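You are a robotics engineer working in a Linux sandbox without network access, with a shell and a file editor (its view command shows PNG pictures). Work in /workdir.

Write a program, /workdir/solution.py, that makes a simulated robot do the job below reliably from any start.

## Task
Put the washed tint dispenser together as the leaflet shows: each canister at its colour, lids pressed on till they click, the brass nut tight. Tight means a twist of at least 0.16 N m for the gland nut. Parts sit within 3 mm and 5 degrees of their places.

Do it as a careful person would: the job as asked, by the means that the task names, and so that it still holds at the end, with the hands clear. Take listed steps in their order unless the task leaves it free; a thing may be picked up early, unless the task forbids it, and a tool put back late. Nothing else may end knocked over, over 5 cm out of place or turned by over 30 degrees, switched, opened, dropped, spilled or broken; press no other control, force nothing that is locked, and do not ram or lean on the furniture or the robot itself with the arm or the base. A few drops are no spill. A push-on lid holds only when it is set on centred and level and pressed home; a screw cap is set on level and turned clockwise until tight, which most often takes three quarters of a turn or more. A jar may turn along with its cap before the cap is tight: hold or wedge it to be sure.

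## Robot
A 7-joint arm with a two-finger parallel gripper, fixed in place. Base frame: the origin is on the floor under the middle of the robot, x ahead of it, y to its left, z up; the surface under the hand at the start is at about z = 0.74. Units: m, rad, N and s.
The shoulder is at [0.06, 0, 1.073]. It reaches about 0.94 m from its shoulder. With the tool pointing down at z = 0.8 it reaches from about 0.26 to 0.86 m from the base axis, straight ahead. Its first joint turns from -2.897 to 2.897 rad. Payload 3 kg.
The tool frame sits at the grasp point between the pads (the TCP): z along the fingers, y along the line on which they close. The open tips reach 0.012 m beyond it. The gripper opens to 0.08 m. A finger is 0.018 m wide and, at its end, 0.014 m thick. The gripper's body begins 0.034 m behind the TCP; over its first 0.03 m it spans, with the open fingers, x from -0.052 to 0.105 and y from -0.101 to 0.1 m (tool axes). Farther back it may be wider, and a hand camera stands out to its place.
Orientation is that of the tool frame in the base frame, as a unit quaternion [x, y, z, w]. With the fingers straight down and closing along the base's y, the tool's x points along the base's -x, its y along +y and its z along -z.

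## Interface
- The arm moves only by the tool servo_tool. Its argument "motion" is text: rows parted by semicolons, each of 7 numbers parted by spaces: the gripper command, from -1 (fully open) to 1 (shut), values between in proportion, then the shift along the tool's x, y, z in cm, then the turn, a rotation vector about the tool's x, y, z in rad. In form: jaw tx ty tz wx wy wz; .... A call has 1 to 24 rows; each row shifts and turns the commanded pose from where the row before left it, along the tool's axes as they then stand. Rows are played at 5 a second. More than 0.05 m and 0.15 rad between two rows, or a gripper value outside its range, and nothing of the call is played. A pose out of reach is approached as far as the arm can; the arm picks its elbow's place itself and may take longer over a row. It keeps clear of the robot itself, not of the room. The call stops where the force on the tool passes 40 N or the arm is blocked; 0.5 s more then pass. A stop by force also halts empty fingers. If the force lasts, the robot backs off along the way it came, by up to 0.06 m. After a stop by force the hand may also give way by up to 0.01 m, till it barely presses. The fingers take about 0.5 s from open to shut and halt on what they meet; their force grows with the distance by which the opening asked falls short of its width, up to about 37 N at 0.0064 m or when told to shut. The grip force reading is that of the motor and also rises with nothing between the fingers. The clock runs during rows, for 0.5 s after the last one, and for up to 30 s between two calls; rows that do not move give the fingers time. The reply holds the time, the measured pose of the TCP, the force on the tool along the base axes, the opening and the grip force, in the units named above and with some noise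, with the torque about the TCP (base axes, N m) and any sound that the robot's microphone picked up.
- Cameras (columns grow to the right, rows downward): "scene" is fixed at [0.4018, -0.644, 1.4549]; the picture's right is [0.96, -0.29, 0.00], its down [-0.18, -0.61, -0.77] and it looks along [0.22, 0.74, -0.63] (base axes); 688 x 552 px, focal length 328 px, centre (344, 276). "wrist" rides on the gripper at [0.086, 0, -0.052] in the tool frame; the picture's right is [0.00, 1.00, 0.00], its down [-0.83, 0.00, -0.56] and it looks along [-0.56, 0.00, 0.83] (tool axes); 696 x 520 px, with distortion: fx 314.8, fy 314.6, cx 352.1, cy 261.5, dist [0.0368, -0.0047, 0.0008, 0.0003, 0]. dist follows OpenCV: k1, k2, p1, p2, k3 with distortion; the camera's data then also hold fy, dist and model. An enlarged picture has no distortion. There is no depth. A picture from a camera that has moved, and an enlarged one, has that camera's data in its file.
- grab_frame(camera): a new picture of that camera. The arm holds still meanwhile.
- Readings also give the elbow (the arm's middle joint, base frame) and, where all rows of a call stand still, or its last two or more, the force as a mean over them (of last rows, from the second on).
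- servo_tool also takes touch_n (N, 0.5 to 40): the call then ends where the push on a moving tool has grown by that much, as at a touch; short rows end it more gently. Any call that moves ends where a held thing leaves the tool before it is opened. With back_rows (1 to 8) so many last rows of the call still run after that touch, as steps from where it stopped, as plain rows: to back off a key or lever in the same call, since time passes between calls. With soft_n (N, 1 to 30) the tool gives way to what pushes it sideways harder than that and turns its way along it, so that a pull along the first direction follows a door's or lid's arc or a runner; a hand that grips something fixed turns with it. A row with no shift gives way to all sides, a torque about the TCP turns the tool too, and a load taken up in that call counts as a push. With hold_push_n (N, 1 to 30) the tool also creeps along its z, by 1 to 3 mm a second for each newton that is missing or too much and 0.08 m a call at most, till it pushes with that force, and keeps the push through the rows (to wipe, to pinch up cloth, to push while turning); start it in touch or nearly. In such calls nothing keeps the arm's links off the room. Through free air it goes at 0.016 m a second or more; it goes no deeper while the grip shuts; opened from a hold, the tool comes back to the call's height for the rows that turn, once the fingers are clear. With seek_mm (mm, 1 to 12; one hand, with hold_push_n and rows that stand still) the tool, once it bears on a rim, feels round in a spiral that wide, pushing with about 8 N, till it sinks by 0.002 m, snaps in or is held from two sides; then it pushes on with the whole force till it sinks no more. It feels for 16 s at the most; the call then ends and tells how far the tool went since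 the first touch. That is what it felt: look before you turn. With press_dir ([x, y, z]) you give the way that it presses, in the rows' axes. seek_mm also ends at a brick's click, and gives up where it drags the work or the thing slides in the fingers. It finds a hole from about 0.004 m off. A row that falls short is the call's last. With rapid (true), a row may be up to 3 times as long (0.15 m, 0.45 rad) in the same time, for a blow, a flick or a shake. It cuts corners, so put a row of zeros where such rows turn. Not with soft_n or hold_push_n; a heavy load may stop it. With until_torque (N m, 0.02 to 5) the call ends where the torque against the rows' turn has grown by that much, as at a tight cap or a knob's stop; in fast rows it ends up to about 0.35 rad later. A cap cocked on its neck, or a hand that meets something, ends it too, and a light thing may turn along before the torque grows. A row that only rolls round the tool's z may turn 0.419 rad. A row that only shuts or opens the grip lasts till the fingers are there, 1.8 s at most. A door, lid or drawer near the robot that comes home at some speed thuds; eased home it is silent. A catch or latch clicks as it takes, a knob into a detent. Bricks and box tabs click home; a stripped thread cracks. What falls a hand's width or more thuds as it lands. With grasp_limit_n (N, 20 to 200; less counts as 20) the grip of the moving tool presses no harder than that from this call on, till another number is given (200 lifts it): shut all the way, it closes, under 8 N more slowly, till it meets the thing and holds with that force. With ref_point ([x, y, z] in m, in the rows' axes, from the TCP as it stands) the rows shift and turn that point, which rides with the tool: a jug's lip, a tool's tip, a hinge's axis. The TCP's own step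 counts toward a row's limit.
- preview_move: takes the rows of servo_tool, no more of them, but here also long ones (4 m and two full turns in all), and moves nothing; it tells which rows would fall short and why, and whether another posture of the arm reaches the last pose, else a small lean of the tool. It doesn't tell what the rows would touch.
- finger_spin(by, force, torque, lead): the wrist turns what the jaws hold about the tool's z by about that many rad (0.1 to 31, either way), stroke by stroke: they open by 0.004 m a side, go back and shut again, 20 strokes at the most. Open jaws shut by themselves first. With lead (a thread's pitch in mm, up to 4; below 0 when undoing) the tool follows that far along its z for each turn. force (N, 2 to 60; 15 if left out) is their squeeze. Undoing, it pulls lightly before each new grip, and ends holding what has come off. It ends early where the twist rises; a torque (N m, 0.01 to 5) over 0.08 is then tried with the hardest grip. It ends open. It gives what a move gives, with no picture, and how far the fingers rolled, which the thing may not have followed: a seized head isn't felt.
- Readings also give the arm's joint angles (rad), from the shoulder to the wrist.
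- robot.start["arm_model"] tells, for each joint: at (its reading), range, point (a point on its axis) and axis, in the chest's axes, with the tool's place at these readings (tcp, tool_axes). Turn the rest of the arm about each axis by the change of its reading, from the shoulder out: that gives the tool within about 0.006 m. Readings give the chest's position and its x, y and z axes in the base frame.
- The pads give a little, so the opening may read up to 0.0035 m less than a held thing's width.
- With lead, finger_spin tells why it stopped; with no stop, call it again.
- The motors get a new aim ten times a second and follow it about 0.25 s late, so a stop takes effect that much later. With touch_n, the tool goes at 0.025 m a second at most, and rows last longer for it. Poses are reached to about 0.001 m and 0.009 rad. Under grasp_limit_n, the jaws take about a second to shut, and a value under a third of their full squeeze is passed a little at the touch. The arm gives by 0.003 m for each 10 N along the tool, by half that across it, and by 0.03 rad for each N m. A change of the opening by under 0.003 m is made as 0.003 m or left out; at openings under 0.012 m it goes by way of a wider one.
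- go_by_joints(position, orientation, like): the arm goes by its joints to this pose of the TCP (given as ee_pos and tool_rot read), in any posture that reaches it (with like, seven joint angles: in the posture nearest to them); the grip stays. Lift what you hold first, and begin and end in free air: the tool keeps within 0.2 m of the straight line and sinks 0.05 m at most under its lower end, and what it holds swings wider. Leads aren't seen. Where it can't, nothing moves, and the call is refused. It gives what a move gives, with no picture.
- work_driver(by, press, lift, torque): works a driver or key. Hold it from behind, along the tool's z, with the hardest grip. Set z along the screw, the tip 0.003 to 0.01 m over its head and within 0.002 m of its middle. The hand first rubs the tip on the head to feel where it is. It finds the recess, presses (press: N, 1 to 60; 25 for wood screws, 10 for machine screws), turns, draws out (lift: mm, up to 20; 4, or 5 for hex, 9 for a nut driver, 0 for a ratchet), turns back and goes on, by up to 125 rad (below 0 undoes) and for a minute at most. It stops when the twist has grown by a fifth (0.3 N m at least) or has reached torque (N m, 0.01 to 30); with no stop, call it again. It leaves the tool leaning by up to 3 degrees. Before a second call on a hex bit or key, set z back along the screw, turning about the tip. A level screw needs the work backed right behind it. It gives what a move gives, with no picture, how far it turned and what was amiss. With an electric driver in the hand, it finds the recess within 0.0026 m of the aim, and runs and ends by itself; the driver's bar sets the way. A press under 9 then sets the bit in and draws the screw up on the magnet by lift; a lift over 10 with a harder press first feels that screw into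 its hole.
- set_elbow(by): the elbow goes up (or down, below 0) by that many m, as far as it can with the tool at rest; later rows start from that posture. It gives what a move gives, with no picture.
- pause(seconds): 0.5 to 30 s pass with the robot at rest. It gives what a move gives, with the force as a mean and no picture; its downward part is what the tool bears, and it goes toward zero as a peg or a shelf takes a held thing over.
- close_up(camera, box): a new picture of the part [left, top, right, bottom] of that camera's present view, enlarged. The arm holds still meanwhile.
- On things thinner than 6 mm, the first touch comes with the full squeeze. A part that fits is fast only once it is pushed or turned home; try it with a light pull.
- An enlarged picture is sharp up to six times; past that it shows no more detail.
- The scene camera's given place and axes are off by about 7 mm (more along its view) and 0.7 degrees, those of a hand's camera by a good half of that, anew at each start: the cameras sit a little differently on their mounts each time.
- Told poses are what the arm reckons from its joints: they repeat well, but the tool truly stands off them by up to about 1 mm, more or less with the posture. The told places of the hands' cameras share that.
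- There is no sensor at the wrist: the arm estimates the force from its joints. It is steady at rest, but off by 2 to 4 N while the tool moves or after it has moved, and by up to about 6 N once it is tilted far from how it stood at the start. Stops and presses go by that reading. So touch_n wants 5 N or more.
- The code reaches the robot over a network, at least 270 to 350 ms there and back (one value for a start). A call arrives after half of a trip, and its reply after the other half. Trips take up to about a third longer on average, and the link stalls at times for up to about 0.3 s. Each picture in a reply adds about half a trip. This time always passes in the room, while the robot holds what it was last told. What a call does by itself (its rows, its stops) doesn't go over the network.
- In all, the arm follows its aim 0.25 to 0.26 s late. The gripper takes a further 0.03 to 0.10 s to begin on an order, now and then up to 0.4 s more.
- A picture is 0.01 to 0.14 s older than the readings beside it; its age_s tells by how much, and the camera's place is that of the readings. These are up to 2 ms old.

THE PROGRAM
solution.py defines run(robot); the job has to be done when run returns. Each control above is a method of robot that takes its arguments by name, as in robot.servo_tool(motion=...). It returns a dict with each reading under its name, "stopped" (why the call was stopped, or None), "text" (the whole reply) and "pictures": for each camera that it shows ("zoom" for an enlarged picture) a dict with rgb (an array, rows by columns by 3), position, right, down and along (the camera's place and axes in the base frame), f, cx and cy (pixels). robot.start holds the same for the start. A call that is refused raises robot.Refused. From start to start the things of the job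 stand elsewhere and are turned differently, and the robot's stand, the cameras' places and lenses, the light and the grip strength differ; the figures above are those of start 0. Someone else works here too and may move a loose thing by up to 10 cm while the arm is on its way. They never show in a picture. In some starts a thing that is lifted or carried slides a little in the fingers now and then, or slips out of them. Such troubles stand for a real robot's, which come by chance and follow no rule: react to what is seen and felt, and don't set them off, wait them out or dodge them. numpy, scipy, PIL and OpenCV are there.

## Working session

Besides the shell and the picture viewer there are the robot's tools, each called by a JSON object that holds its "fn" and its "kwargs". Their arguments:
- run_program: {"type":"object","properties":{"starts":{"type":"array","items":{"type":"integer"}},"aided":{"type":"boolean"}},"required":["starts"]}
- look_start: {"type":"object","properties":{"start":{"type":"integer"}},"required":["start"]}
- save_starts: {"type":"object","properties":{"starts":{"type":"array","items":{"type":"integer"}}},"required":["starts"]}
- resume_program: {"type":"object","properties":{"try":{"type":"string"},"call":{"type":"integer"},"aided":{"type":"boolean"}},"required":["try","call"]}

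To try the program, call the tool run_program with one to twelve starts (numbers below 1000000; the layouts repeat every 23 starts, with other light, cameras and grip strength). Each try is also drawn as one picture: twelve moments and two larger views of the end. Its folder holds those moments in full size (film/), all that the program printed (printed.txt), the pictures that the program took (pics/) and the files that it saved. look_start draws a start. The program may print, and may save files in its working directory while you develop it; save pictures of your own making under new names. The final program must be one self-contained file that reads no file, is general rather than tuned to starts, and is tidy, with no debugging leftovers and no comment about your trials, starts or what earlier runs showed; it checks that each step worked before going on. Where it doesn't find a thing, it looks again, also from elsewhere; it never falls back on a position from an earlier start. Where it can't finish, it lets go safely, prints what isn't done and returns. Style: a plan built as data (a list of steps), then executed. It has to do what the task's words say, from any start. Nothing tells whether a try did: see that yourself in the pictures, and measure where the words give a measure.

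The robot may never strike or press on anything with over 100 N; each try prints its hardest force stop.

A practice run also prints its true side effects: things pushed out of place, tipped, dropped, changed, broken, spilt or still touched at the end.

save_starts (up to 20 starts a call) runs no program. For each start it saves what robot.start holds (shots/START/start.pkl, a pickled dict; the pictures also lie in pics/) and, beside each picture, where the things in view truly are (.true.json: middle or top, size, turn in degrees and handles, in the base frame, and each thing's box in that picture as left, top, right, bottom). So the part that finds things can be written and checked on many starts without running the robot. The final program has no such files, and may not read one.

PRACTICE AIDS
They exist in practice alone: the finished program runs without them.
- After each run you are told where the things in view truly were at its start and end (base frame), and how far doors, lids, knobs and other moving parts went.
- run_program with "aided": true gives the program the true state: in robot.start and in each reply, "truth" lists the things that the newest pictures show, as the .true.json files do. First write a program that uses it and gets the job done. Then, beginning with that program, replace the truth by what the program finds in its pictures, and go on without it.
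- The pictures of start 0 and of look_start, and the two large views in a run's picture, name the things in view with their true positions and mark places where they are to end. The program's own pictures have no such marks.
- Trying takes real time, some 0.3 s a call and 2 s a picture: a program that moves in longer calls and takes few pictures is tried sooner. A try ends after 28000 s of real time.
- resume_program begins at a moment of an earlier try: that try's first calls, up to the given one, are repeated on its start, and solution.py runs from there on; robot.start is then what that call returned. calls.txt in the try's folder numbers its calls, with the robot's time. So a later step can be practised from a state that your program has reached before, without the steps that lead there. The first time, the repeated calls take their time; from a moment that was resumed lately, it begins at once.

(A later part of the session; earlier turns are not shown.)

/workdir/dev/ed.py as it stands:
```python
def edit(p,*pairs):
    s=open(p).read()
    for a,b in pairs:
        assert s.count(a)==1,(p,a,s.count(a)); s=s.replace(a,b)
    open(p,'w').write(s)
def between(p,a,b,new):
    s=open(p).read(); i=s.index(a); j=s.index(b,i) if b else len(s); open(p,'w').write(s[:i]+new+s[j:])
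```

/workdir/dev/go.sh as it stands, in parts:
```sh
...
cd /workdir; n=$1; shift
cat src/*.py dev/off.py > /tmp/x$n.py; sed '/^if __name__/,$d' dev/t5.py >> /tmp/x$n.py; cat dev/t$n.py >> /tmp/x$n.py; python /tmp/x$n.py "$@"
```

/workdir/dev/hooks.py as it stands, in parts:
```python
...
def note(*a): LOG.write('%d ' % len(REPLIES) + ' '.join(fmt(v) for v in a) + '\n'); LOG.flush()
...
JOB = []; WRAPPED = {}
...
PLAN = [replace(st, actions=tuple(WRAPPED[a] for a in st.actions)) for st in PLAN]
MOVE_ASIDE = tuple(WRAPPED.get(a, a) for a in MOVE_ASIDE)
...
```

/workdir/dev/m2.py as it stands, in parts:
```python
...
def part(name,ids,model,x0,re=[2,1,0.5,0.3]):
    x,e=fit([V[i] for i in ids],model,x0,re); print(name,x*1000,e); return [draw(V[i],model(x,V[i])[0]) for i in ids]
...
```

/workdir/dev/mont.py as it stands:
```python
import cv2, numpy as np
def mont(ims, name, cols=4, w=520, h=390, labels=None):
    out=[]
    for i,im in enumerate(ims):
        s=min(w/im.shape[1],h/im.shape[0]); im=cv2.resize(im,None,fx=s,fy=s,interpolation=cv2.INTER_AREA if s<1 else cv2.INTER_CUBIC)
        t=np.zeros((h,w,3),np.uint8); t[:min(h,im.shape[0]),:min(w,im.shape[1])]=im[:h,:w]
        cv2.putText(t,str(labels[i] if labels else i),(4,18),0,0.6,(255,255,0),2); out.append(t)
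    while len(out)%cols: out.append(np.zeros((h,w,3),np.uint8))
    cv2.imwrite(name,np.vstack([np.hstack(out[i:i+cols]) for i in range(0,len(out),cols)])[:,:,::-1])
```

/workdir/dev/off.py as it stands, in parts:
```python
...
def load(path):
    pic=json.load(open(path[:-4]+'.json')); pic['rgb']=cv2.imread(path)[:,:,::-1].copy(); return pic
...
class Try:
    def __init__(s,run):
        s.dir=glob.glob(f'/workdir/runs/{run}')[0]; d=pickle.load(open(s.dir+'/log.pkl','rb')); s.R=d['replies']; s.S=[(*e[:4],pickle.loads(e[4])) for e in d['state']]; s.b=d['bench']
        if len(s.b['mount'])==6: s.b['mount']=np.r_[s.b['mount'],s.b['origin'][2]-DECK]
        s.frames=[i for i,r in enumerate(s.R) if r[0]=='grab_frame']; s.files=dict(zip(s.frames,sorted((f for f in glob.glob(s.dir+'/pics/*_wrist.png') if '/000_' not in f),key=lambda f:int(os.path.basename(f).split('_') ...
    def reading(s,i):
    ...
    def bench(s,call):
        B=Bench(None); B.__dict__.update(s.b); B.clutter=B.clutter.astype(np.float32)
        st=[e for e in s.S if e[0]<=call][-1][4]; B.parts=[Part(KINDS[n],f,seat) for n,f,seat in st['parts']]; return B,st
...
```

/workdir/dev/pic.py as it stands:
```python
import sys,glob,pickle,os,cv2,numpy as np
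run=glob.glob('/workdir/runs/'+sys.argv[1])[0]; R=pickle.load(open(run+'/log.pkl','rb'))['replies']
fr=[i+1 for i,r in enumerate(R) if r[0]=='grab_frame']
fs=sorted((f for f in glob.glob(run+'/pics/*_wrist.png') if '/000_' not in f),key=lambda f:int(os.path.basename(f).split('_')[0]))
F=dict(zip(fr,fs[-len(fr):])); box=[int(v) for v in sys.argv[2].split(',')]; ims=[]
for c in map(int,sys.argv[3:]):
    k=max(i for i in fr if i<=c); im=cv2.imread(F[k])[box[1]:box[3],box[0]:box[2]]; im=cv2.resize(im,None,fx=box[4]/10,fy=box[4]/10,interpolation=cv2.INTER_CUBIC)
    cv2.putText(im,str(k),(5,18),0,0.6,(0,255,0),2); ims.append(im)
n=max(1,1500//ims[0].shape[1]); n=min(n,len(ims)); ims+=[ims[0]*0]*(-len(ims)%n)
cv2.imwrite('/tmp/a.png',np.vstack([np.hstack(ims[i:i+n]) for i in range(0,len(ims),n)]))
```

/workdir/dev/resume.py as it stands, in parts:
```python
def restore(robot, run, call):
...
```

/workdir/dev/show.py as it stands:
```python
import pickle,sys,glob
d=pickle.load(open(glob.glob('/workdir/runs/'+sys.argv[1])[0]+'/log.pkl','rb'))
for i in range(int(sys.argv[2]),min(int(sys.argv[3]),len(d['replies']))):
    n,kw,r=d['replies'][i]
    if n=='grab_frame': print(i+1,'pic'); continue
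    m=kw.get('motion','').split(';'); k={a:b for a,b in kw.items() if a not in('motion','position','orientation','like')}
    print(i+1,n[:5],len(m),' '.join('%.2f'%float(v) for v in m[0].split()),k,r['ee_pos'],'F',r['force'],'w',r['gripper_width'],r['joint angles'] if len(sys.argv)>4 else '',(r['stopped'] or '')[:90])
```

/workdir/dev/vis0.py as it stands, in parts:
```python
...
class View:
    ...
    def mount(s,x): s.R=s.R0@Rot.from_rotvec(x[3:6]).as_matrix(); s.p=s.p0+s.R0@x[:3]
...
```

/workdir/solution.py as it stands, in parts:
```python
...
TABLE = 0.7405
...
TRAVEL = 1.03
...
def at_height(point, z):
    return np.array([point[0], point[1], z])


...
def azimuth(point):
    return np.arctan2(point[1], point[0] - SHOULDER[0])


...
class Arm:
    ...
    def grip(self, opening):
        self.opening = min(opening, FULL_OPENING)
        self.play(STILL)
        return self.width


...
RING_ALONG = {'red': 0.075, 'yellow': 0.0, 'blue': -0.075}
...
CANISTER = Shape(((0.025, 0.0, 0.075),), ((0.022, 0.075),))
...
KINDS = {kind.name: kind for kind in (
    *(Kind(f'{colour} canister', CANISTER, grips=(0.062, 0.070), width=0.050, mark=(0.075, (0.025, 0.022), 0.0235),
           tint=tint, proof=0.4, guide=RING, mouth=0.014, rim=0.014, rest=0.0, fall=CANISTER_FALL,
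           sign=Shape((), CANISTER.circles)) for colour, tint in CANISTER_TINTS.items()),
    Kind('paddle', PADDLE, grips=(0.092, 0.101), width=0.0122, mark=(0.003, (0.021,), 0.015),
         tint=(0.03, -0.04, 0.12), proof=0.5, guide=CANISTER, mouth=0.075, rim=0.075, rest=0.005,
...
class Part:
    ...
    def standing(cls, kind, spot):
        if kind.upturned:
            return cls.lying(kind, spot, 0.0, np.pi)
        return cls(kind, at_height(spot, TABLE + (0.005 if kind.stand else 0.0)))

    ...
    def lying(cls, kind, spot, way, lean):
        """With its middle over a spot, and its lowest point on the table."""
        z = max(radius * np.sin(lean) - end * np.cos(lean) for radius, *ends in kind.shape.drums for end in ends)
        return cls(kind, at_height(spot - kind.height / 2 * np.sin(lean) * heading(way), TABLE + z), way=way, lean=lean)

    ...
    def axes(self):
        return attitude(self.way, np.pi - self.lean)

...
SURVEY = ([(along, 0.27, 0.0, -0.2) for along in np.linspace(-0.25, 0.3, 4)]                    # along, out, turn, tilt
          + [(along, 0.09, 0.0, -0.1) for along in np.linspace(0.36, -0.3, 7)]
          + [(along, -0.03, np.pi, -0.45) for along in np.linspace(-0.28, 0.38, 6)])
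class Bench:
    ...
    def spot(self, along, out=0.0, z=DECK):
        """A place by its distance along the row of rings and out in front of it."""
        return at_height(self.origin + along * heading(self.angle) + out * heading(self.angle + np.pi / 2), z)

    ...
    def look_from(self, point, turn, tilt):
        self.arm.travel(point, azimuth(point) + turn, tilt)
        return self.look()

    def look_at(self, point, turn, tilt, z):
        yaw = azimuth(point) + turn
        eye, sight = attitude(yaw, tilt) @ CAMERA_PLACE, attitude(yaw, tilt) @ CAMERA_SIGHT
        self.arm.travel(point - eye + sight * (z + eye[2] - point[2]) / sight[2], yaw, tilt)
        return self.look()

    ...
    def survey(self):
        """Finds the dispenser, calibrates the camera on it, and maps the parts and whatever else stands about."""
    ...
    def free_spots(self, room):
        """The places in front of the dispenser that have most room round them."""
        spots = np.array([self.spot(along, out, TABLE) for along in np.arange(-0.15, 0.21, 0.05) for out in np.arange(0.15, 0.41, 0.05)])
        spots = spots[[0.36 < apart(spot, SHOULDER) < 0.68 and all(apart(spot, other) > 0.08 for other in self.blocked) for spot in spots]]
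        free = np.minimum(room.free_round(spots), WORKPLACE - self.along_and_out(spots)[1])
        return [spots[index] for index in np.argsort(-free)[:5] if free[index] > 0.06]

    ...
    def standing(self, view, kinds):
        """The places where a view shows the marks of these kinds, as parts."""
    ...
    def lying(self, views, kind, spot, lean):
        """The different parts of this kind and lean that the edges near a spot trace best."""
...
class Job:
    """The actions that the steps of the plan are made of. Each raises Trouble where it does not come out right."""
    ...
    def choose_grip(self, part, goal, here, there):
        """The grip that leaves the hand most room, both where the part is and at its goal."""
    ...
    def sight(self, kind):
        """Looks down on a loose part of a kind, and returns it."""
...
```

```bash
cd /workdir; for s in 22 42 36; do echo == $s; tail -2 runs/049_start$s/calls.txt | cut -c1-150; grep -vE "^[0-9]+ (stray|watch|target|miss|lower|gripped|stroke|press|HEARD)" runs/049_start$s/log.txt | cut -c1-160 | head -60; done; df -h /workdir | tail -1; nproc
```

```text
== 22
824 1781.3 s servo_tool
825 1782.4 s servo_tool
72 SURVEY 0.810 11 18
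72 ===== red canister red
77 grip [844.4 65.1 740.5] cost 0.01 h0.062 o0.064 t0.0 turn 0.3 0.5
81 locate 0.776 [-0.1 -0.4 0.0] 0.0000 0.0000
85 locate 0.772 [-0.0 -0.5 0.0] 0.0000 0.0000
89 TROUBLE it slipped out of the fingers [844.7 64.4 913.3]
96 ===== red canister red
155 move red canister [853.8 -0.5 763.1] 4.844 1.562 0.348 1.571 0.1000 0.0375
159 locate 0.827 [-0.2 -0.3 0.5] 0.0014 1.568
164 locate 0.776 [0.6 -0.5 0.2] -0.0123 1.562
175 set down [586.0 335.2 765.5] 1.067 1.570 [-1.0 0.2 -1.2] [-0.8, -2.0, 0.6] [0.323, 0.695, 0.236, 1.862, -0.103, 0.658, -2.044]
175 TROUBLE it slipped out of the fingers [587.4 334.6 786.4]
183 ===== red canister red
241 move red canister [624.1 394.8 763.0] 4.029 1.522 0.0333 3.142 0.0000 0.0375
245 locate 0.613 [-0.4 0.2 0.4] 0.0019 1.530
250 locate 0.668 [0.5 0.3 2.6] -0.0063 1.553
260 set down [636.0 335.3 765.5] 2.027 1.570 [-0.4 0.7 -0.0] [-0.9, -0.7, 1.5] [0.726, 0.819, -0.211, 1.696, 0.222, 0.653, 1.513]
267 move red canister [637.1 337.4 765.7] 2.017 1.564 0.178 0 -0.700 0.0620
272 locate 0.418 [2.6 -0.1 -0.2] -0.0091 1.583
277 locate 0.314 [-0.9 2.7 -0.1] -0.0068 1.577
291 set down [686.1 235.3 778.0] 0.0000 0.0000 [-0.2 0.2 3.9] [-1.4, -1.7, 2.6] [0.176, 0.709, 0.093, 1.85, 1.504, 0.67, -2.342]
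298 grip [684.5 234.1 740.5] cost 0.01 h0.062 o0.064 t0.0 turn 0.5 0.5
302 locate 0.366 [0.0 0.3 0.0] 0.0000 0.0000
306 locate 0.531 [1.3 0.4 0.0] 0.0000 0.0000
334 sits 0.697 [0.2 0.5 -2.4]
336 ===== yellow canister yellow
339 grip [791.8 -180.4 740.5] cost 0.15 h0.070 o0.064 t0.1 turn 3.3 0.5
345 locate 0.894 [0.3 0.2 0.0] 0.0000 0.0000
349 locate 0.815 [0.5 -0.1 0.0] 0.0000 0.0000
377 sits 0.917 [-0.7 -0.9 -0.4]
379 ===== blue canister blue
382 grip [754.9 100.2 740.5] cost 0.01 h0.062 o0.064 t0.0 turn 0.4 0.5
386 locate 0.730 [-0.1 -0.3 0.0] 0.0000 0.0000
390 locate 0.794 [-0.0 -0.4 0.0] 0.0000 0.0000
412 sits 0.962 [0.4 0.3 -0.3]
414 ===== paddle red
417 grip [381.1 -55.3 740.5] cost 0.02 h0.092 o0.026 t-0.2 turn 0.1 0.5
421 locate 0.735 [0.1 0.0 0.0] 0.0000 0.0000
425 locate 0.728 [0.0 -0.2 0.0] 0.0000 0.0000
453 REMEDY {'force': 10} 0.0697 [-0.9 -0.3 -74.7] None
456 REMEDY {'force': 10, 'seek_mm': 3} 0.0694 [0.9 2.7 -74.4] None
459 REMEDY {'force': 14, 'seek_mm': 3} 0.0704 [3.7 0.9 -75.4] None
463 REMEDY {'force': 20} 0.0687 [2.3 1.9 -73.7] None
463 TROUBLE it would not go in [659.7 -15.4 950.8]
480 REMEDY {'force': 10} 0.0694 [-0.8 -0.0 -74.4] None
483 REMEDY {'force': 10, 'seek_mm': 3} 0.0687 [2.9 -0.7 -73.7] None
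486 REMEDY {'force': 14, 'seek_mm': 3} 0.0692 [4.9 -1.4 -74.2] None
489 REMEDY {'force': 20} 0.0678 [4.3 -1.7 -72.8] None
489 TROUBLE it would not go in [656.9 -13.2 949.2]
496 set down [686.2 185.3 794.5] 0.788 0.0000 [0.0 0.4 -2.2] [-0.2, -1.1, 0.8] [0.255, 0.724, 0.068, 1.613, -0.171, 0.995, -0.396]
499 ===== paddle red
502 grip [685.9 186.2 740.5] cost 0.01 h0.092 o0.026 t0.0 turn 0.5 0.5
506 locate 0.679 [-0.2 -0.2 0.0] 0.0000 0.0000
510 locate 0.628 [-0.1 0.0 0.0] 0.0000 0.0000
535 REMEDY {'force': 10} 0.0702 [-0.9 1.1 -75.2] None
538 REMEDY {'force': 10, 'seek_mm': 3} 0.0693 [2.6 -0.2 -74.3] None
541 REMEDY {'force': 14, 'seek_mm': 3} 0.0695 [2.9 2.6 -74.5] None
544 REMEDY {'force': 20} 0.0686 [1.6 3.6 -73.6] None
544 TROUBLE it would not go in [657.9 -18.4 952.0]
561 REMEDY {'force': 10} 0.0702 [-1.0 0.1 -75.2] None
== 42
521 947.5 s servo_tool
522 948.6 s servo_tool
72 SURVEY 0.785 12 16 lid[0.26 0.26] lid[0.08 0.31] paddle[-0.21  0.26] paddle[-0.07  0.19] plunger[-0.27 -0.01] paddle[-0.06  0.12] lid[0.14 0.15] nut[0.03 0.1
72 ===== red canister red
78 grip [658.9 113.2 740.5] cost 0.01 h0.062 o0.064 t0.0 turn 0.5 0.5
82 locate 0.898 [-0.0 0.2 0.0] 0.0000 0.0000
86 locate 0.786 [-0.2 -0.0 0.0] 0.0000 0.0000
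109 sits 0.936 [-0.5 -0.7 -0.3]
111 ===== yellow canister yellow
114 grip [891.2 138.1 740.5] cost 0.06 h0.062 o0.064 t-0.3 turn 2.6 1.0
119 locate 0.966 [0.2 0.3 0.0] 0.0000 0.0000
123 locate 0.937 [-0.4 0.1 0.0] 0.0000 0.0000
130 TROUBLE it slipped out of the fingers [716.2 137.4 975.5]
138 ===== yellow canister yellow
203 move yellow canister [705.4 82.7 762.5] 1.102 1.558 0.345 4.712 0.0000 0.0375
207 locate 0.908 [-0.4 -0.3 2.0] -0.0020 1.565
212 locate 0.863 [-0.1 -0.5 1.1] -0.0072 1.588
223 set down [365.8 -213.1 765.5] 0.891 1.570 [0.5 -0.3 2.5] [0.2, -0.4, 0.1] [-0.592, 0.215, -0.007, 2.786, 0.054, 0.133, 0.021]
229 move yellow canister [370.8 -220.4 763.1] 0.871 1.595 0.186 0 -0.800 0.0620
234 locate 0.875 [0.3 0.8 0.1] 0.0060 1.577
239 locate 0.892 [0.0 0.5 0.1] 0.0002 1.566
253 set down [415.8 -163.1 778.0] 0.0000 0.0000 [0.4 0.6 -1.1] [0.6, 0.3, 3.8] [-0.627, 0.25, 0.002, 2.635, 1.497, 0.754, -2.773]
279 TROUBLE it was not found [375.0 -144.9 1030.0]
285 ===== yellow canister yellow
309 TROUBLE it was not found [375.2 -146.5 1030.2]
315 ===== yellow canister yellow
339 TROUBLE it was not found [374.4 -146.8 1030.1]
345 ===== yellow canister yellow
369 TROUBLE it was not found [375.0 -145.7 1029.4]
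375 ===== yellow canister yellow
399 TROUBLE it was not found [374.8 -147.7 1030.0]
405 ===== yellow canister yellow
429 TROUBLE it was not found [374.7 -145.5 1030.1]
435 ===== yellow canister yellow
459 TROUBLE it was not found [374.6 -145.8 1030.1]
465 ===== yellow canister yellow
489 TROUBLE it was not found [374.3 -147.1 1029.4]
495 ===== yellow canister yellow
519 TROUBLE it was not found [374.3 -146.4 1029.6]
== 36
689 1358.3 s servo_tool
690 1359.5 s servo_tool
73 SURVEY 0.804 11 12
73 ===== red canister red
79 grip [822.5 -26.3 740.5] cost 0.01 h0.062 o0.064 t0.0 turn 0.5 0.5
83 locate 0.879 [0.1 -0.4 0.0] 0.0000 0.0000
87 locate 0.832 [-0.1 -0.7 0.0] 0.0000 0.0000
110 sits 0.963 [-0.3 -0.1 -0.3]
112 ===== yellow canister yellow
115 grip [805.4 -187.3 740.5] cost 0.35 h0.062 o0.058 t-0.2 turn 1.3 0.5
119 locate 0.817 [0.3 -0.7 0.0] 0.0000 0.0000
123 locate 0.802 [0.3 -0.4 0.0] 0.0000 0.0000
130 TROUBLE it slipped out of the fingers [806.0 -69.1 976.4]
137 ===== yellow canister yellow
191 TROUBLE it was not found [910.1 -41.5 1070.4]
200 ===== yellow canister yellow
253 TROUBLE it was not found [910.3 -41.7 1070.5]
262 ===== yellow canister yellow
315 TROUBLE it was not found [910.4 -41.3 1070.0]
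324 ===== yellow canister yellow
377 TROUBLE it was not found [910.0 -42.1 1071.0]
386 ===== yellow canister yellow
439 TROUBLE it was not found [909.6 -41.4 1070.4]
448 ===== yellow canister yellow
501 TROUBLE it was not found [910.6 -41.5 1070.3]
510 ===== yellow canister yellow
563 TROUBLE it was not found [910.0 -41.9 1069.9]
572 ===== yellow canister yellow
625 TROUBLE it was not found [910.1 -41.9 1070.0]
634 ===== yellow canister yellow
687 TROUBLE it was not found [909.8 -42.3 1070.8]
/dev/vda        252G  1.8G   80G   3% /
2
```

```bash
cd /workdir; printf 'def run(robot):\n    pass\n' > solution.py
```

```text
(no output)
```

{"fn": "resume_program", "kwargs": {"try": "049_start22", "call": 336}}

```text
start 22: the program ran to its end; ended at 675 s after 0 calls; force stops 0; side effects: none; picture: runs/050_start22/film.png
truly, at the start (base frame, m): red tint canister middle [0.845, 0.065, 0.777], turned -156.0 degrees; stirring paddle middle [0.492, 0.265, 0.794], turned 130.0 degrees; yellow tint canister middle [0.792, -0.181, 0.777], turned 26.0 degrees; stirring paddle middle [0.381, -0.055, 0.794], turned 72.0 degrees; blue tint canister middle [0.755, 0.1, 0.777], turned -74.0 degrees; stirring paddle middle [0.366, 0.243, 0.794], turned -163.0 degrees; pump plunger middle [0.442, 0.082, 0.801], turned -161.0 degrees; canister lid middle [0.856, 0.193, 0.746], turned -144.0 degrees; canister lid middle [0.569, 0.224, 0.746], turned 96.0 degrees; canister lid middle [0.542, 0.12, 0.746], turned -102.0 degrees; gland nut middle [0.445, 0.157, 0.747], turned -85.0 degrees; leaflet middle [0.492, -0.23, 0.873], turned -177.0 degrees; light switch rocker middle [0.15, -0.334, 1.193], turned to 7.0 degrees (shut -7.0, open 7.0); plunger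 holder middle [0.442, 0.082, 0.755], turned -161.0 degrees
truly, at the end (base frame, m): 
truly, parts that move: light switch rocker turns from -7 (shut) to 7 (open) degrees: 7 at the start, 7 to 7 on the way, 7 at the end
```

{"fn": "resume_program", "kwargs": {"try": "049_start42", "call": 285}}

```text
start 42: the program ran to its end; ended at 562 s after 0 calls; force stops 0; side effects: none; picture: runs/051_start42/film.png
truly, at the start (base frame, m): red tint canister middle [0.658, 0.113, 0.777], turned -169.0 degrees; stirring paddle middle [0.523, -0.182, 0.794], turned 57.0 degrees; yellow tint canister middle [0.891, 0.138, 0.777], turned -146.0 degrees; stirring paddle middle [0.454, -0.32, 0.794], turned -107.0 degrees; blue tint canister middle [0.764, 0.062, 0.777], turned 179.0 degrees; stirring paddle middle [0.595, -0.175, 0.794], turned 66.0 degrees; pump plunger middle [0.729, -0.386, 0.801], turned -65.0 degrees; canister lid middle [0.455, 0.149, 0.746], turned 169.0 degrees; canister lid middle [0.563, 0.028, 0.746], turned 49.0 degrees; canister lid middle [0.402, -0.034, 0.746], turned 92.0 degrees; gland nut middle [0.561, -0.083, 0.747], turned -19.0 degrees; short post middle [0.54, 0.255, 0.783], turned -90.0 degrees; short post middle [0.6, 0.255, 0.783], turned -90.0 degrees; long post middle [0.66, 0.255, 0.811], turned -90.0 degrees
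truly, at the end (base frame, m): 
truly, parts that move: light switch rocker turns from -7 (shut) to 7 (open) degrees: 7 at the start, 7 to 7 on the way, 7 at the end
```

{"fn": "resume_program", "kwargs": {"try": "049_start36", "call": 200}}

```text
start 36: the program ran to its end; ended at 364 s after 0 calls; force stops 0; side effects: none; picture: runs/052_start36/film.png
truly, at the start (base frame, m): red tint canister middle [0.823, -0.027, 0.777], turned -109.0 degrees; stirring paddle middle [0.323, 0.006, 0.794], turned 31.0 degrees; yellow tint canister middle [0.806, -0.188, 0.777], turned -71.0 degrees; stirring paddle middle [0.429, 0.305, 0.794], turned -60.0 degrees; blue tint canister middle [0.762, 0.075, 0.777], turned -161.0 degrees; stirring paddle middle [0.415, 0.047, 0.794], turned 120.0 degrees; pump plunger middle [0.438, 0.16, 0.801], turned -159.0 degrees; canister lid middle [0.72, 0.251, 0.746], turned -14.0 degrees; canister lid middle [0.74, 0.162, 0.746], turned -4.0 degrees; canister lid middle [0.643, 0.13, 0.746], turned 101.0 degrees; gland nut middle [0.476, 0.086, 0.747], turned -180.0 degrees; light switch rocker middle [0.15, -0.334, 1.193], turned to 7.0 degrees (shut -7.0, open 7.0); leaflet middle [0.514, -0.217, 0.873], turned 172.0 degrees
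truly, at the end (base frame, m): red tint canister middle [0.662, -0.015, 0.822], turned -109.0 degrees; stirring paddle middle [0.323, 0.006, 0.794], turned 31.0 degrees; yellow tint canister middle [0.774, -0.305, 0.765], turned 42.0 degrees; stirring paddle middle [0.429, 0.305, 0.794], turned -60.0 degrees; blue tint canister middle [0.762, 0.075, 0.777], turned -161.0 degrees; stirring paddle middle [0.415, 0.047, 0.794], turned 120.0 degrees; pump plunger middle [0.438, 0.16, 0.801], turned -159.0 degrees; canister lid middle [0.72, 0.251, 0.746], turned -14.0 degrees; canister lid middle [0.74, 0.162, 0.746], turned -4.0 degrees; canister lid middle [0.643, 0.13, 0.746], turned 101.0 degrees; gland nut middle [0.476, 0.086, 0.747], turned -180.0 degrees; long post middle [0.955, -0.02, 0.811], turned -180.0 degrees; long post middle [0.955, 0.04, 0.811], turned -180.0 degrees; short post middle [0.955, 0.1, 0.783], turned -180.0 degrees; post holder middle [0.955, 0.07, 0.75], turned 180.0 degrees; leaflet middle [0.514, -0.217, 0.873], turned 172.0 degrees
truly, parts that move: light switch rocker turns from -7 (shut) to 7 (open) degrees: 7 at the start, 7 to 7 on the way, 7 at the end
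```

```bash
cd /workdir; for p in 050_start22:049_start22 051_start42:049_start42 052_start36:049_start36; do a=${p%:*}; b=${p#*:}; ls runs/$a/pics | wc -l; ls runs/$a/pics | head -3; ls runs/$a/pics | tail -2; python - <<EOF
import pickle
R=pickle.load(open('runs/$b/log.pkl','rb'))['replies']
print([i+1 for i,r in enumerate(R[:340]) if r[0]=='grab_frame'].__len__())
EOF
done
```

```text
0
79
2
327_wrist.json
327_wrist.png
327_wrist.json
327_wrist.png
83
2
234_wrist.json
234_wrist.png
234_wrist.json
234_wrist.png
93ls: cannot access 'runs/050_start22/pics': No such file or directory
ls: cannot access 'runs/050_start22/pics': No such file or directory
ls: cannot access 'runs/050_start22/pics': No such file or directory
```

```bash
cd /workdir; python - <<'EOF'
import sys; sys.path.insert(0,'dev')
from ed import edit
edit('dev/off.py',("key=lambda f:int(os.path.basename(f).split('_')[0]))))","key=lambda f:int(os.path.basename(f).split('_')[0]))[-len(s.frames):]))"))
EOF
cat > dev/r7.py <<'EOF'
def _run(robot):
    job, index, first = restore(robot, '049_start42', 285)
    B = job.bench; p = np.array([0.4158, -0.1631, TABLE])
    B.look_at(p, 0, -0.3, TRAVEL)
    for turn, tilt, z in ((0, 0, 1.0), (1.2, 0, 0.96), (0, 0.3, 0.97), (0, -0.3, 0.95)): B.look_at(p, turn, tilt, z)
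    p = np.array([0.764, 0.062, TABLE]); B.look_at(p, 0, -0.3, TRAVEL)
    STATE.append((0, 'x', '', '', pickle.dumps(dict(parts=[]))))
EOF
cat src/*.py dev/hooks.py dev/resume.py dev/r7.py > solution.py
```

```text
(no output)
```

{"fn": "resume_program", "kwargs": {"try": "049_start42", "call": 285}}

```text
start 42: the program ran to its end; ended at 591 s after 19 calls; force stops 0; side effects: none; picture: runs/053_start42/film.png
truly, at the start (base frame, m): red tint canister middle [0.658, 0.113, 0.777], turned -169.0 degrees; stirring paddle middle [0.523, -0.182, 0.794], turned 57.0 degrees; yellow tint canister middle [0.891, 0.138, 0.777], turned -146.0 degrees; stirring paddle middle [0.454, -0.32, 0.794], turned -107.0 degrees; blue tint canister middle [0.764, 0.062, 0.777], turned 179.0 degrees; stirring paddle middle [0.595, -0.175, 0.794], turned 66.0 degrees; pump plunger middle [0.729, -0.386, 0.801], turned -65.0 degrees; canister lid middle [0.455, 0.149, 0.746], turned 169.0 degrees; canister lid middle [0.563, 0.028, 0.746], turned 49.0 degrees; canister lid middle [0.402, -0.034, 0.746], turned 92.0 degrees; gland nut middle [0.561, -0.083, 0.747], turned -19.0 degrees; short post middle [0.54, 0.255, 0.783], turned -90.0 degrees; short post middle [0.6, 0.255, 0.783], turned -90.0 degrees; long post middle [0.66, 0.255, 0.811], turned -90.0 degrees
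truly, at the end (base frame, m):
```

```bash
cd /workdir; ls runs/053_start42/pics | grep png; python dev/pic.py 053_start42 180,100,520,420,14 3 6 9 12 15 19
```

```text
328_wrist.png
331_wrist.png
334_wrist.png
337_wrist.png
340_wrist.png
343_wrist.png
347_wrist.png
```

View /tmp/a.png

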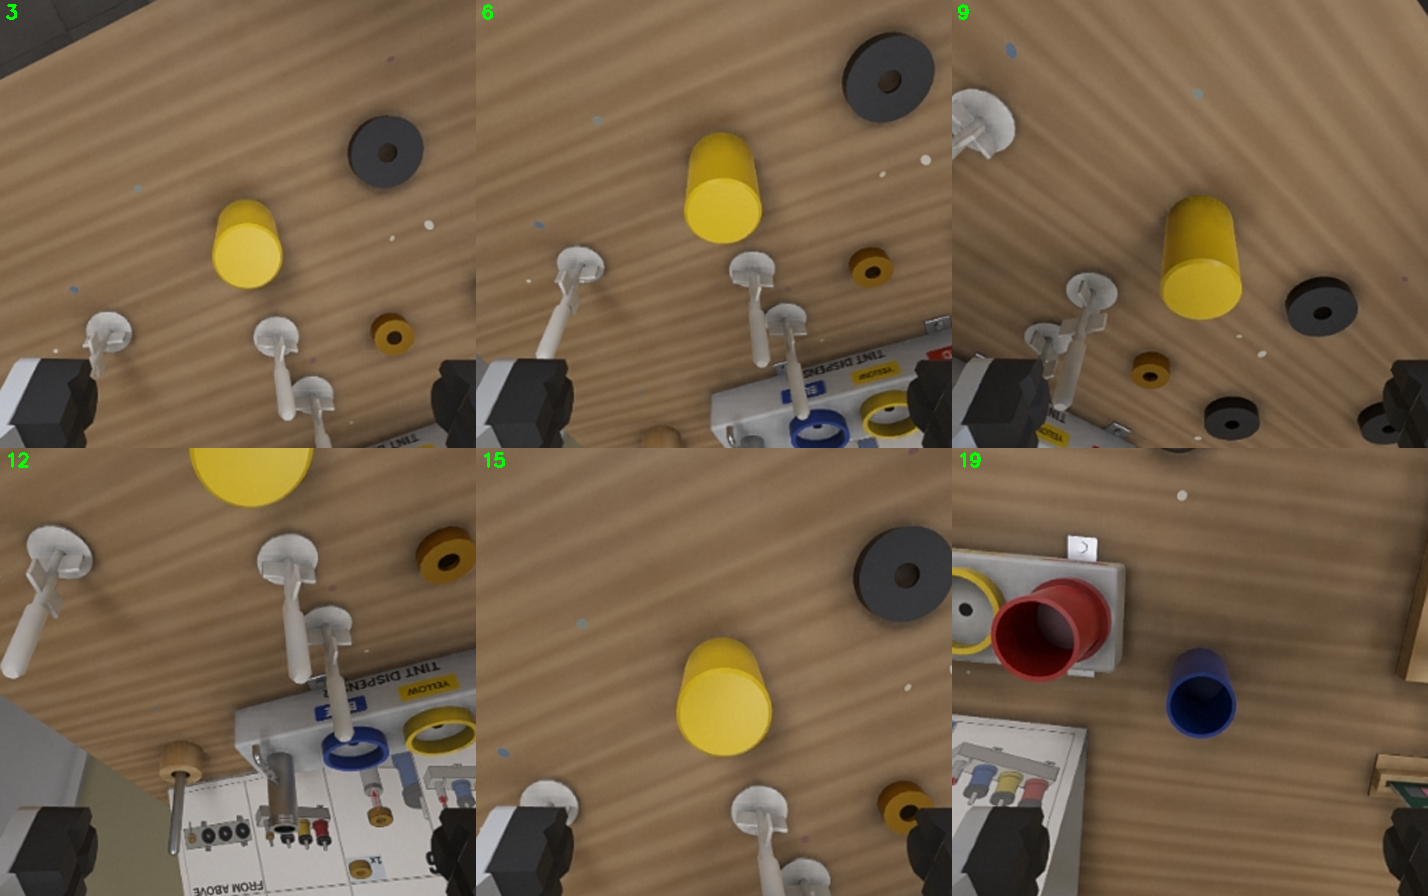

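```bash
cd /workdir; cat > dev/d4.py <<'EOF'
def _run(robot):
    job = Job(robot); arm, bench = job.arm, job.bench; bench.survey(); JOB[:] = [job]
    rng = np.random.default_rng(int(1e4 * abs(bench.mount[0] * 1e3)))
    def mark(tag): STATE.append((len(REPLIES), tag, '', '', pickle.dumps(dict(parts=[(p.kind.name, p.foot, p.seat) for p in bench.parts], poses=[(p.way, p.lean, False) for p in bench.parts]))))
    def sweep(tag):
        mark(tag)
        for along, out, turn, tilt in SURVEY: bench.look_from(bench.spot(along, out, 1.07), turn, tilt)
        for p in bench.parts:
            if p.kind.shape is CANISTER: bench.look_at(at_height(p.middle, TABLE), 0, -0.3, TRAVEL)
        mark(tag + ' end')
    def move(part, goals):
        room = bench.room(part)
        job.part, job.grip = part, min((job.choose_grip(part, g, room, room) for g in goals), key=lambda g: g.cost + rng.uniform(0, 0.2))
        note('move', part.kind.name, job.grip.cost, job.grip.goal and job.grip.goal.middle)
        if job.grip.cost < np.inf:
            for a in MOVE_ASIDE: a(job, PLAN[0])
    mark('up')
    for colour in RING_ALONG:
        kind = KINDS[colour + ' canister']; part = job.sight(kind)
        part.kind = replace(kind, fall=replace(kind.fall, carries=((0.062, 0.0),)))
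        move(part, [Part.lying(kind, s, azimuth(s) + t + rng.uniform(-0.3, 0.3), 1.57) for s in bench.free_spots(bench.room(part))[:3] for t in np.arange(0, 6.2, 0.8)])
    sweep('lying')
    for colour in RING_ALONG:
        kind = KINDS[colour + ' canister']; part = job.sight(kind)
        if part.lean:
            part.foot, part.way, part.lean = part.foot + 0.075 * part.axes[:, 2], part.way + np.pi, np.pi - part.lean
            move(part, [Part.standing(kind, s) for s in bench.free_spots(bench.room(part))])
    sweep('down')
EOF
cat src/*.py dev/hooks.py dev/d4.py > solution.py
```

```text
(no output)
```

{"fn": "run_program", "kwargs": {"starts": [1,5,8,13]}}

```text
start 1: the program ran to its end; ended at 238 s after 115 calls; force stops 0; side effects: none; picture: runs/054_start1/film.png
truly, at the start (base frame, m): red tint canister middle [0.551, 0.039, 0.777], turned -52.0 degrees; stirring paddle middle [0.588, -0.335, 0.794], turned -113.0 degrees; yellow tint canister middle [0.728, 0.082, 0.777], turned -104.0 degrees; stirring paddle middle [0.527, -0.257, 0.794], turned 62.0 degrees; blue tint canister middle [0.555, -0.062, 0.777], turned 73.0 degrees; stirring paddle middle [0.67, -0.43, 0.794], turned -175.0 degrees; pump plunger middle [0.757, -0.325, 0.801], turned -68.0 degrees; canister lid middle [0.48, 0.145, 0.746], turned -160.0 degrees; canister lid middle [0.45, -0.027, 0.746], turned 160.0 degrees; canister lid middle [0.442, -0.195, 0.746], turned -152.0 degrees; gland nut middle [0.601, -0.149, 0.747], turned 105.0 degrees
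truly, at the end (base frame, m): red tint canister middle [0.564, 0.038, 0.765], turned 169.0 degrees; stirring paddle middle [0.588, -0.335, 0.794], turned -113.0 degrees; yellow tint canister middle [0.752, 0.136, 0.777], turned -102.0 degrees; stirring paddle middle [0.527, -0.257, 0.794], turned 62.0 degrees; blue tint canister middle [0.555, -0.062, 0.777], turned 73.0 degrees; stirring paddle middle [0.67, -0.43, 0.794], turned -175.0 degrees; pump plunger middle [0.757, -0.325, 0.801], turned -68.0 degrees; canister lid middle [0.48, 0.145, 0.746], turned -160.0 degrees; canister lid middle [0.45, -0.027, 0.746], turned 160.0 degrees; canister lid middle [0.442, -0.195, 0.746], turned -152.0 degrees; gland nut middle [0.601, -0.149, 0.747], turned 105.0 degrees; long post middle [0.72, 0.255, 0.811], turned -90.0 degrees; long post middle [0.66, 0.255, 0.811], turned -90.0 degrees; post holder middle [0.63, 0.255, 0.75], turned -90.0 degrees; short post middle [0.6, 0.255, 0.783], turned -90.0 degrees; short post middle [0.54, 0.255, 0.783], turned -90.0 degrees
cent call last):
  File "solution.py", line 1499, in run
    try: _run(Spy(robot))
         ~~~~^^^^^^^^^^^^
  File "solution.py", line 1524, in _run
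    move(part, [Part.lying(kind, s, azimuth(s) + t + rng.uniform(-0.3, 0.3), 1.57) for s in bench.free_spots(bench.room(part))[:3] for t in np.arange(0, 6.2, 0.8)])
    ~~~~^^^^^^^^^^^^^^^^^^^^^^^^^^^^^^^^^^^^^^^^^^^^^^^^^^^^^^^^^^^^^^^^^^^^^^^^^^^^^^^^^^^^^^^^^^^^^^^^^^^^^^^^^^^^^^^^^^^^^^^^^^^^^^^^^^^^^^^^^^^^^^^^^^^^^^^^^^^^
  File "solution.py", line 1519, in move
    for a in MOVE_ASIDE: a(job, PLAN[0])
                         ~^^^^^^^^^^^^^^
  File "solution.py", line 1485, in inner
    out = action(job, step)
  File "solution.py", line 1186, in take
    self.follow(part)
    ~~~~~~~~~~~^^^^^^
  File "solution.py", line 1176, in follow
    raise Trouble('it is no longer where it was')
<run_path>.Trouble: it is no longer where it was

start 5: the program ran to its end; ended at 700 s after 357 calls; force stops 0; side effects: none; picture: runs/054_start5/film.png
truly, at the start (base frame, m): red tint canister middle [0.691, 0.116, 0.777], turned -102.0 degrees; stirring paddle middle [0.646, -0.332, 0.794], turned -149.0 degrees; yellow tint canister middle [0.836, 0.021, 0.777], turned -21.0 degrees; stirring paddle middle [0.72, -0.283, 0.794], turned 138.0 degrees; blue tint canister middle [0.707, -0.032, 0.777], turned -79.0 degrees; stirring paddle middle [0.581, -0.189, 0.794], turned 176.0 degrees; pump plunger middle [0.845, -0.386, 0.801], turned -80.0 degrees; canister lid middle [0.512, 0.021, 0.746], turned -70.0 degrees; canister lid middle [0.517, -0.109, 0.746], turned 41.0 degrees; canister lid middle [0.671, -0.159, 0.746], turned -27.0 degrees; gland nut middle [0.558, -0.261, 0.747], turned 105.0 degrees
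truly, at the end (base frame, m): red tint canister middle [0.464, -0.263, 0.777], turned -175.0 degrees; stirring paddle middle [0.646, -0.332, 0.794], turned -149.0 degrees; yellow tint canister middle [0.614, -0.063, 0.777], turned 83.0 degrees; stirring paddle middle [0.72, -0.283, 0.794], turned 138.0 degrees; blue tint canister middle [0.417, -0.111, 0.765], turned -141.0 degrees; stirring paddle middle [0.581, -0.189, 0.794], turned 176.0 degrees; pump plunger middle [0.845, -0.386, 0.801], turned -80.0 degrees; canister lid middle [0.512, 0.021, 0.746], turned -70.0 degrees; canister lid middle [0.517, -0.109, 0.746], turned 41.0 degrees; canister lid middle [0.671, -0.159, 0.746], turned -27.0 degrees; gland nut middle [0.558, -0.261, 0.747], turned 105.0 degrees

start 8: the program ran to its end; ended at 505 s after 255 calls; force stops 0; side effects: tint yellow is still touched; tint paddle0 is still touched; picture: runs/054_start8/film.png
truly, at the start (base frame, m): red tint canister middle [0.511, 0.576, 0.777], turned 95.0 degrees; stirring paddle middle [0.639, 0.133, 0.794], turned -20.0 degrees; yellow tint canister middle [0.634, 0.658, 0.777], turned -128.0 degrees; stirring paddle middle [0.497, 0.293, 0.794], turned 84.0 degrees; blue tint canister middle [0.58, 0.504, 0.777], turned 159.0 degrees; stirring paddle middle [0.856, 0.042, 0.794], turned 28.0 degrees; pump plunger middle [0.714, 0.169, 0.801], turned -53.0 degrees; canister lid middle [0.39, 0.438, 0.746], turned 138.0 degrees; canister lid middle [0.517, 0.407, 0.746], turned 21.0 degrees; canister lid middle [0.605, 0.318, 0.746], turned 75.0 degrees; gland nut middle [0.686, 0.359, 0.747], turned -139.0 degrees
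truly, at the end (base frame, m): 
truly, parts that move: light switch rocker turns from -7 (shut) to 7 (open) degrees: 7 at the start, 7 to 7 on the way, 7 at the end
Traceback (most recent call last):
  File "solution.py", line 1499, in run
    try: _run(Spy(robot))
         ~~~~^^^^^^^^^^^^
  File "solution.py", line 1530, in _run
    move(part, [Part.standing(kind, s) for s in bench.free_spots(bench.room(part))])
    ~~~~^^^^^^^^^^^^^^^^^^^^^^^^^^^^^^^^^^^^^^^^^^^^^^^^^^^^^^^^^^^^^^^^^^^^^^^^^^^^
  File "solution.py", line 1519, in move
    for a in MOVE_ASIDE: a(job, PLAN[0])
                         ~^^^^^^^^^^^^^^
  File "solution.py", line 1228, in set_down
    raise Trouble('something is in the way of setting it down')
<run_path>.Trouble: something is in the way of setting it down

start 13: the program ran to its end; ended at 566 s after 302 calls; force stops 0; side effects: none; picture: runs/054_start13/film.png
truly, at the start (base frame, m): red tint canister middle [0.823, -0.027, 0.777], turned -109.0 degrees; stirring paddle middle [0.323, 0.006, 0.794], turned 31.0 degrees; yellow tint canister middle [0.806, -0.188, 0.777], turned -71.0 degrees; stirring paddle middle [0.429, 0.305, 0.794], turned -60.0 degrees; blue tint canister middle [0.762, 0.075, 0.777], turned -161.0 degrees; stirring paddle middle [0.415, 0.047, 0.794], turned 120.0 degrees; pump plunger middle [0.438, 0.16, 0.801], turned -159.0 degrees; canister lid middle [0.72, 0.251, 0.746], turned -14.0 degrees; canister lid middle [0.74, 0.162, 0.746], turned -4.0 degrees; canister lid middle [0.643, 0.13, 0.746], turned 101.0 degrees; gland nut middle [0.476, 0.086, 0.747], turned -180.0 degrees; plunger holder middle [0.438, 0.16, 0.755], turned -159.0 degrees; leaflet middle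 [0.514, -0.217, 0.873], turned 172.0 degrees
truly, at the end (base frame, m): red tint canister middle [0.59, 0.333, 0.765], turned 29.0 degrees; stirring paddle middle [0.323, 0.006, 0.794], turned 31.0 degrees; yellow tint canister middle [0.806, -0.188, 0.777], turned -71.0 degrees; stirring paddle middle [0.429, 0.305, 0.794], turned -60.0 degrees; blue tint canister middle [0.488, 0.385, 0.777], turned 87.0 degrees; stirring paddle middle [0.415, 0.047, 0.794], turned 120.0 degrees; pump plunger middle [0.438, 0.16, 0.801], turned -159.0 degrees; canister lid middle [0.72, 0.251, 0.746], turned -14.0 degrees; canister lid middle [0.74, 0.162, 0.746], turned -4.0 degrees; canister lid middle [0.643, 0.13, 0.746], turned 101.0 degrees; gland nut middle [0.476, 0.086, 0.747], turned -180.0 degrees; plunger holder middle [0.438, 0.16, 0.755], turned -159.0 degrees
truly, parts that move: light switch rocker turns from -7 (shut) to 7 (open) degrees: 7 at the start, 7 to 7 on the way, 7 at the end
```

```bash
cd /workdir; for s in 8 13; do grep -vE "^[0-9]+ (stray)" runs/054_start$s/log.txt | cut -c1-200; done; python dev/show.py 054_start8 246 256 j
```

```text
72 SURVEY 0.714 11 11
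77 move red canister 0.285 [337.7 319.5 765.5]
82 locate 0.901 [-0.0 -0.6 0.0] 0.0000 0.0000
86 locate 0.798 [0.1 1.1 0.0] 0.0000 0.0000
89 gripped 0.0500 <-0.6 -0.2 -61.1 t0.600>
96 set down [337.7 319.5 765.5] 2.170 1.570 [-1.7 2.6 -0.9] [0.5, 4.1, 2.8] [1.382, 0.628, -0.188, 2.183, -0.731, 1.114, -0.372]
103 move yellow canister 0.337 [514.3 142.5 765.5]
107 locate 0.971 [0.3 -0.2 0.0] 0.0000 0.0000
111 locate 0.921 [1.2 1.6 0.0] 0.0000 0.0000
114 gripped 0.0500 <0.0 0.8 -62.0 t0.703>
123 set down [514.3 142.5 765.5] 1.220 1.570 [-0.9 -1.8 -2.0] [2.4, 3.1, -0.1] [0.524, 0.75, 0.0, 1.855, -0.531, 1.311, -0.342]
129 move blue canister inf None
198 move red canister 0.206 [373.0 284.1 778.0]
203 locate 0.822 [-0.3 0.3 -3.3] 0.0044 1.589
208 locate 0.912 [0.1 -0.1 2.1] 0.0014 1.578
211 gripped 0.0493 <-0.2 -0.5 -61.9 t0.877>
214 watch 0.0493 <-1.9 -0.9 -61.8 t0.884> 0.840 [0.84, 0.61, 0.61, 0.27, 0.15, 0.14]
223 set down [373.0 284.1 778.0] 0.0000 0.0000 [-1.4 0.9 -0.7] [0.1, -0.2, -3.2] [0.44, 0.476, 0.054, 2.26, 0.723, 1.14, -2.77]
232 move yellow canister 0.662 [514.3 142.5 778.0]
237 locate 0.607 [-0.8 0.6 4.7] 0.0077 1.572
242 locate 0.734 [0.7 0.4 1.5] -0.0017 1.566
245 gripped 0.0489 <0.3 0.4 -61.5 t-1.067>
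248 watch 0.0489 <0.1 0.3 -61.8 t-1.068> 0.486 [0.49, 0.37, 0.23, 0.23, 0.2, 0.23]
255 set down [514.3 142.5 778.0] 0.0000 0.0000 [3.0 1.0 22.5] [-0.9, 1.9, -1.9] [0.442, 0.838, -0.12, 1.55, -0.021, 1.805, -0.11]
72 SURVEY 0.823 11 15
78 move red canister 0.286 [587.3 334.4 765.5]
82 locate 0.974 [-1.1 -0.4 0.0] 0.0000 0.0000
86 locate 0.542 [0.7 0.6 0.0] 0.0000 0.0000
89 gripped 0.0491 <0.7 0.4 -62.1 t0.600>
96 set down [587.3 334.4 765.5] 2.097 1.570 [0.5 -0.8 0.2] [0.6, -0.1, 0.0] [0.77, 0.925, 0.075, 1.571, -1.026, 1.297, -0.625]
103 move yellow canister inf None
106 move blue canister 0.319 [537.1 184.4 765.5]
111 locate 0.970 [-0.3 -1.7 0.0] 0.0000 0.0000
115 locate 0.657 [0.4 1.4 0.0] 0.0000 0.0000
118 gripped 0.0495 <0.0 0.1 -62.3 t0.696>
126 set down [537.1 184.4 765.5] 4.971 1.570 [0.0 -0.8 0.9] [1.7, 1.0, 0.5] [0.237, 0.628, -0.147, 2.119, 1.19, 1.059, 0.447]
198 move red canister inf None
205 move blue canister 0.728 [487.3 384.4 778.0]
210 locate 0.822 [-0.1 0.1 -1.2] 0.0024 1.578
215 locate 0.952 [-0.2 0.1 2.0] 0.0013 1.576
218 gripped 0.0493 <-0.2 0.3 -61.5 t0.977>
221 watch 0.0493 <-1.4 -0.4 -61.5 t0.975> 0.963 [0.96, 0.94, 0.58, 0.22, 0.2, 0.15]
230 set down [487.3 384.4 778.0] 0.0000 0.0000 [0.3 0.6 -1.9] [2.0, -0.4, 1.3] [0.634, 1.152, 0.059, 0.991, 0.127, 1.955, -2.941]
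247 pause 1  {'seconds': 0.5} [0.5085, 0.1189, 0.9744] F [-1.1, 0.1, -0.2] w 0.0489 [0.574, -0.185, -0.382, 2.613, 0.726, 0.545, -1.616] 
248 pic
249 servo 10 1.00 -0.11 0.01 0.05 0.02 0.08 0.03 {} [0.512, 0.1304, 0.9759] F [0.4, 0.6, -0.5] w 0.0489 [0.422, 0.03, -0.094, 2.255, -0.147, 1.112, -0.407] 
250 servo 10 1.00 -0.10 0.06 -0.04 -0.01 0.08 0.04 {} [0.5147, 0.1417, 0.9759] F [2.8, 1.6, -3.0] w 0.0489 [0.461, 0.599, -0.147, 1.543, -0.042, 2.065, -0.141] 
251 servo 2 1.00 -1.18 0.00 0.65 0.00 0.00 0.00 {} [0.5145, 0.1418, 0.9492] F [1.3, 0.7, -2.1] w 0.0489 [0.457, 0.63, -0.141, 1.562, -0.038, 2.012, -0.136] 
252 servo 3 1.00 -0.35 0.04 0.19 0.00 0.00 0.00 {} [0.515, 0.1424, 0.9451] F [1.5, 1.1, -1.9] w 0.0489 [0.457, 0.637, -0.141, 1.56, -0.037, 2.007, -0.134] 
253 servo 24 1.00 -0.35 0.00 0.19 0.00 0.00 0.00 {'touch_n': 6} [0.5148, 0.1428, 0.8497] F [-0.4, 2.5, -1.1] w 0.0489 [0.443, 0.791, -0.124, 1.562, -0.021, 1.852, -0.124] 
254 servo 15 1.00 -0.35 0.00 0.19 0.00 0.00 0.00 {'touch_n': 6} [0.516, 0.1434, 0.8233] F [0.5, 1.2, -4.9] w 0.0489 [0.44, 0.836, -0.119, 1.553, -0.017, 1.803, -0.113] stopped in row 9: the force on the tool changed by as much as was asked; the commanded pos
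255 servo 8 1.00 -0.33 0.00 0.23 -0.00 -0.00 -0.00 {'touch_n': 6} [0.5162, 0.1432, 0.8239] F [-0.9, 1.9, -1.9] w 0.0489 [0.442, 0.838, -0.12, 1.55, -0.021, 1.805, -0.11] stopped in row 2: the force on the tool changed by as much as was asked; the commanded pos
```

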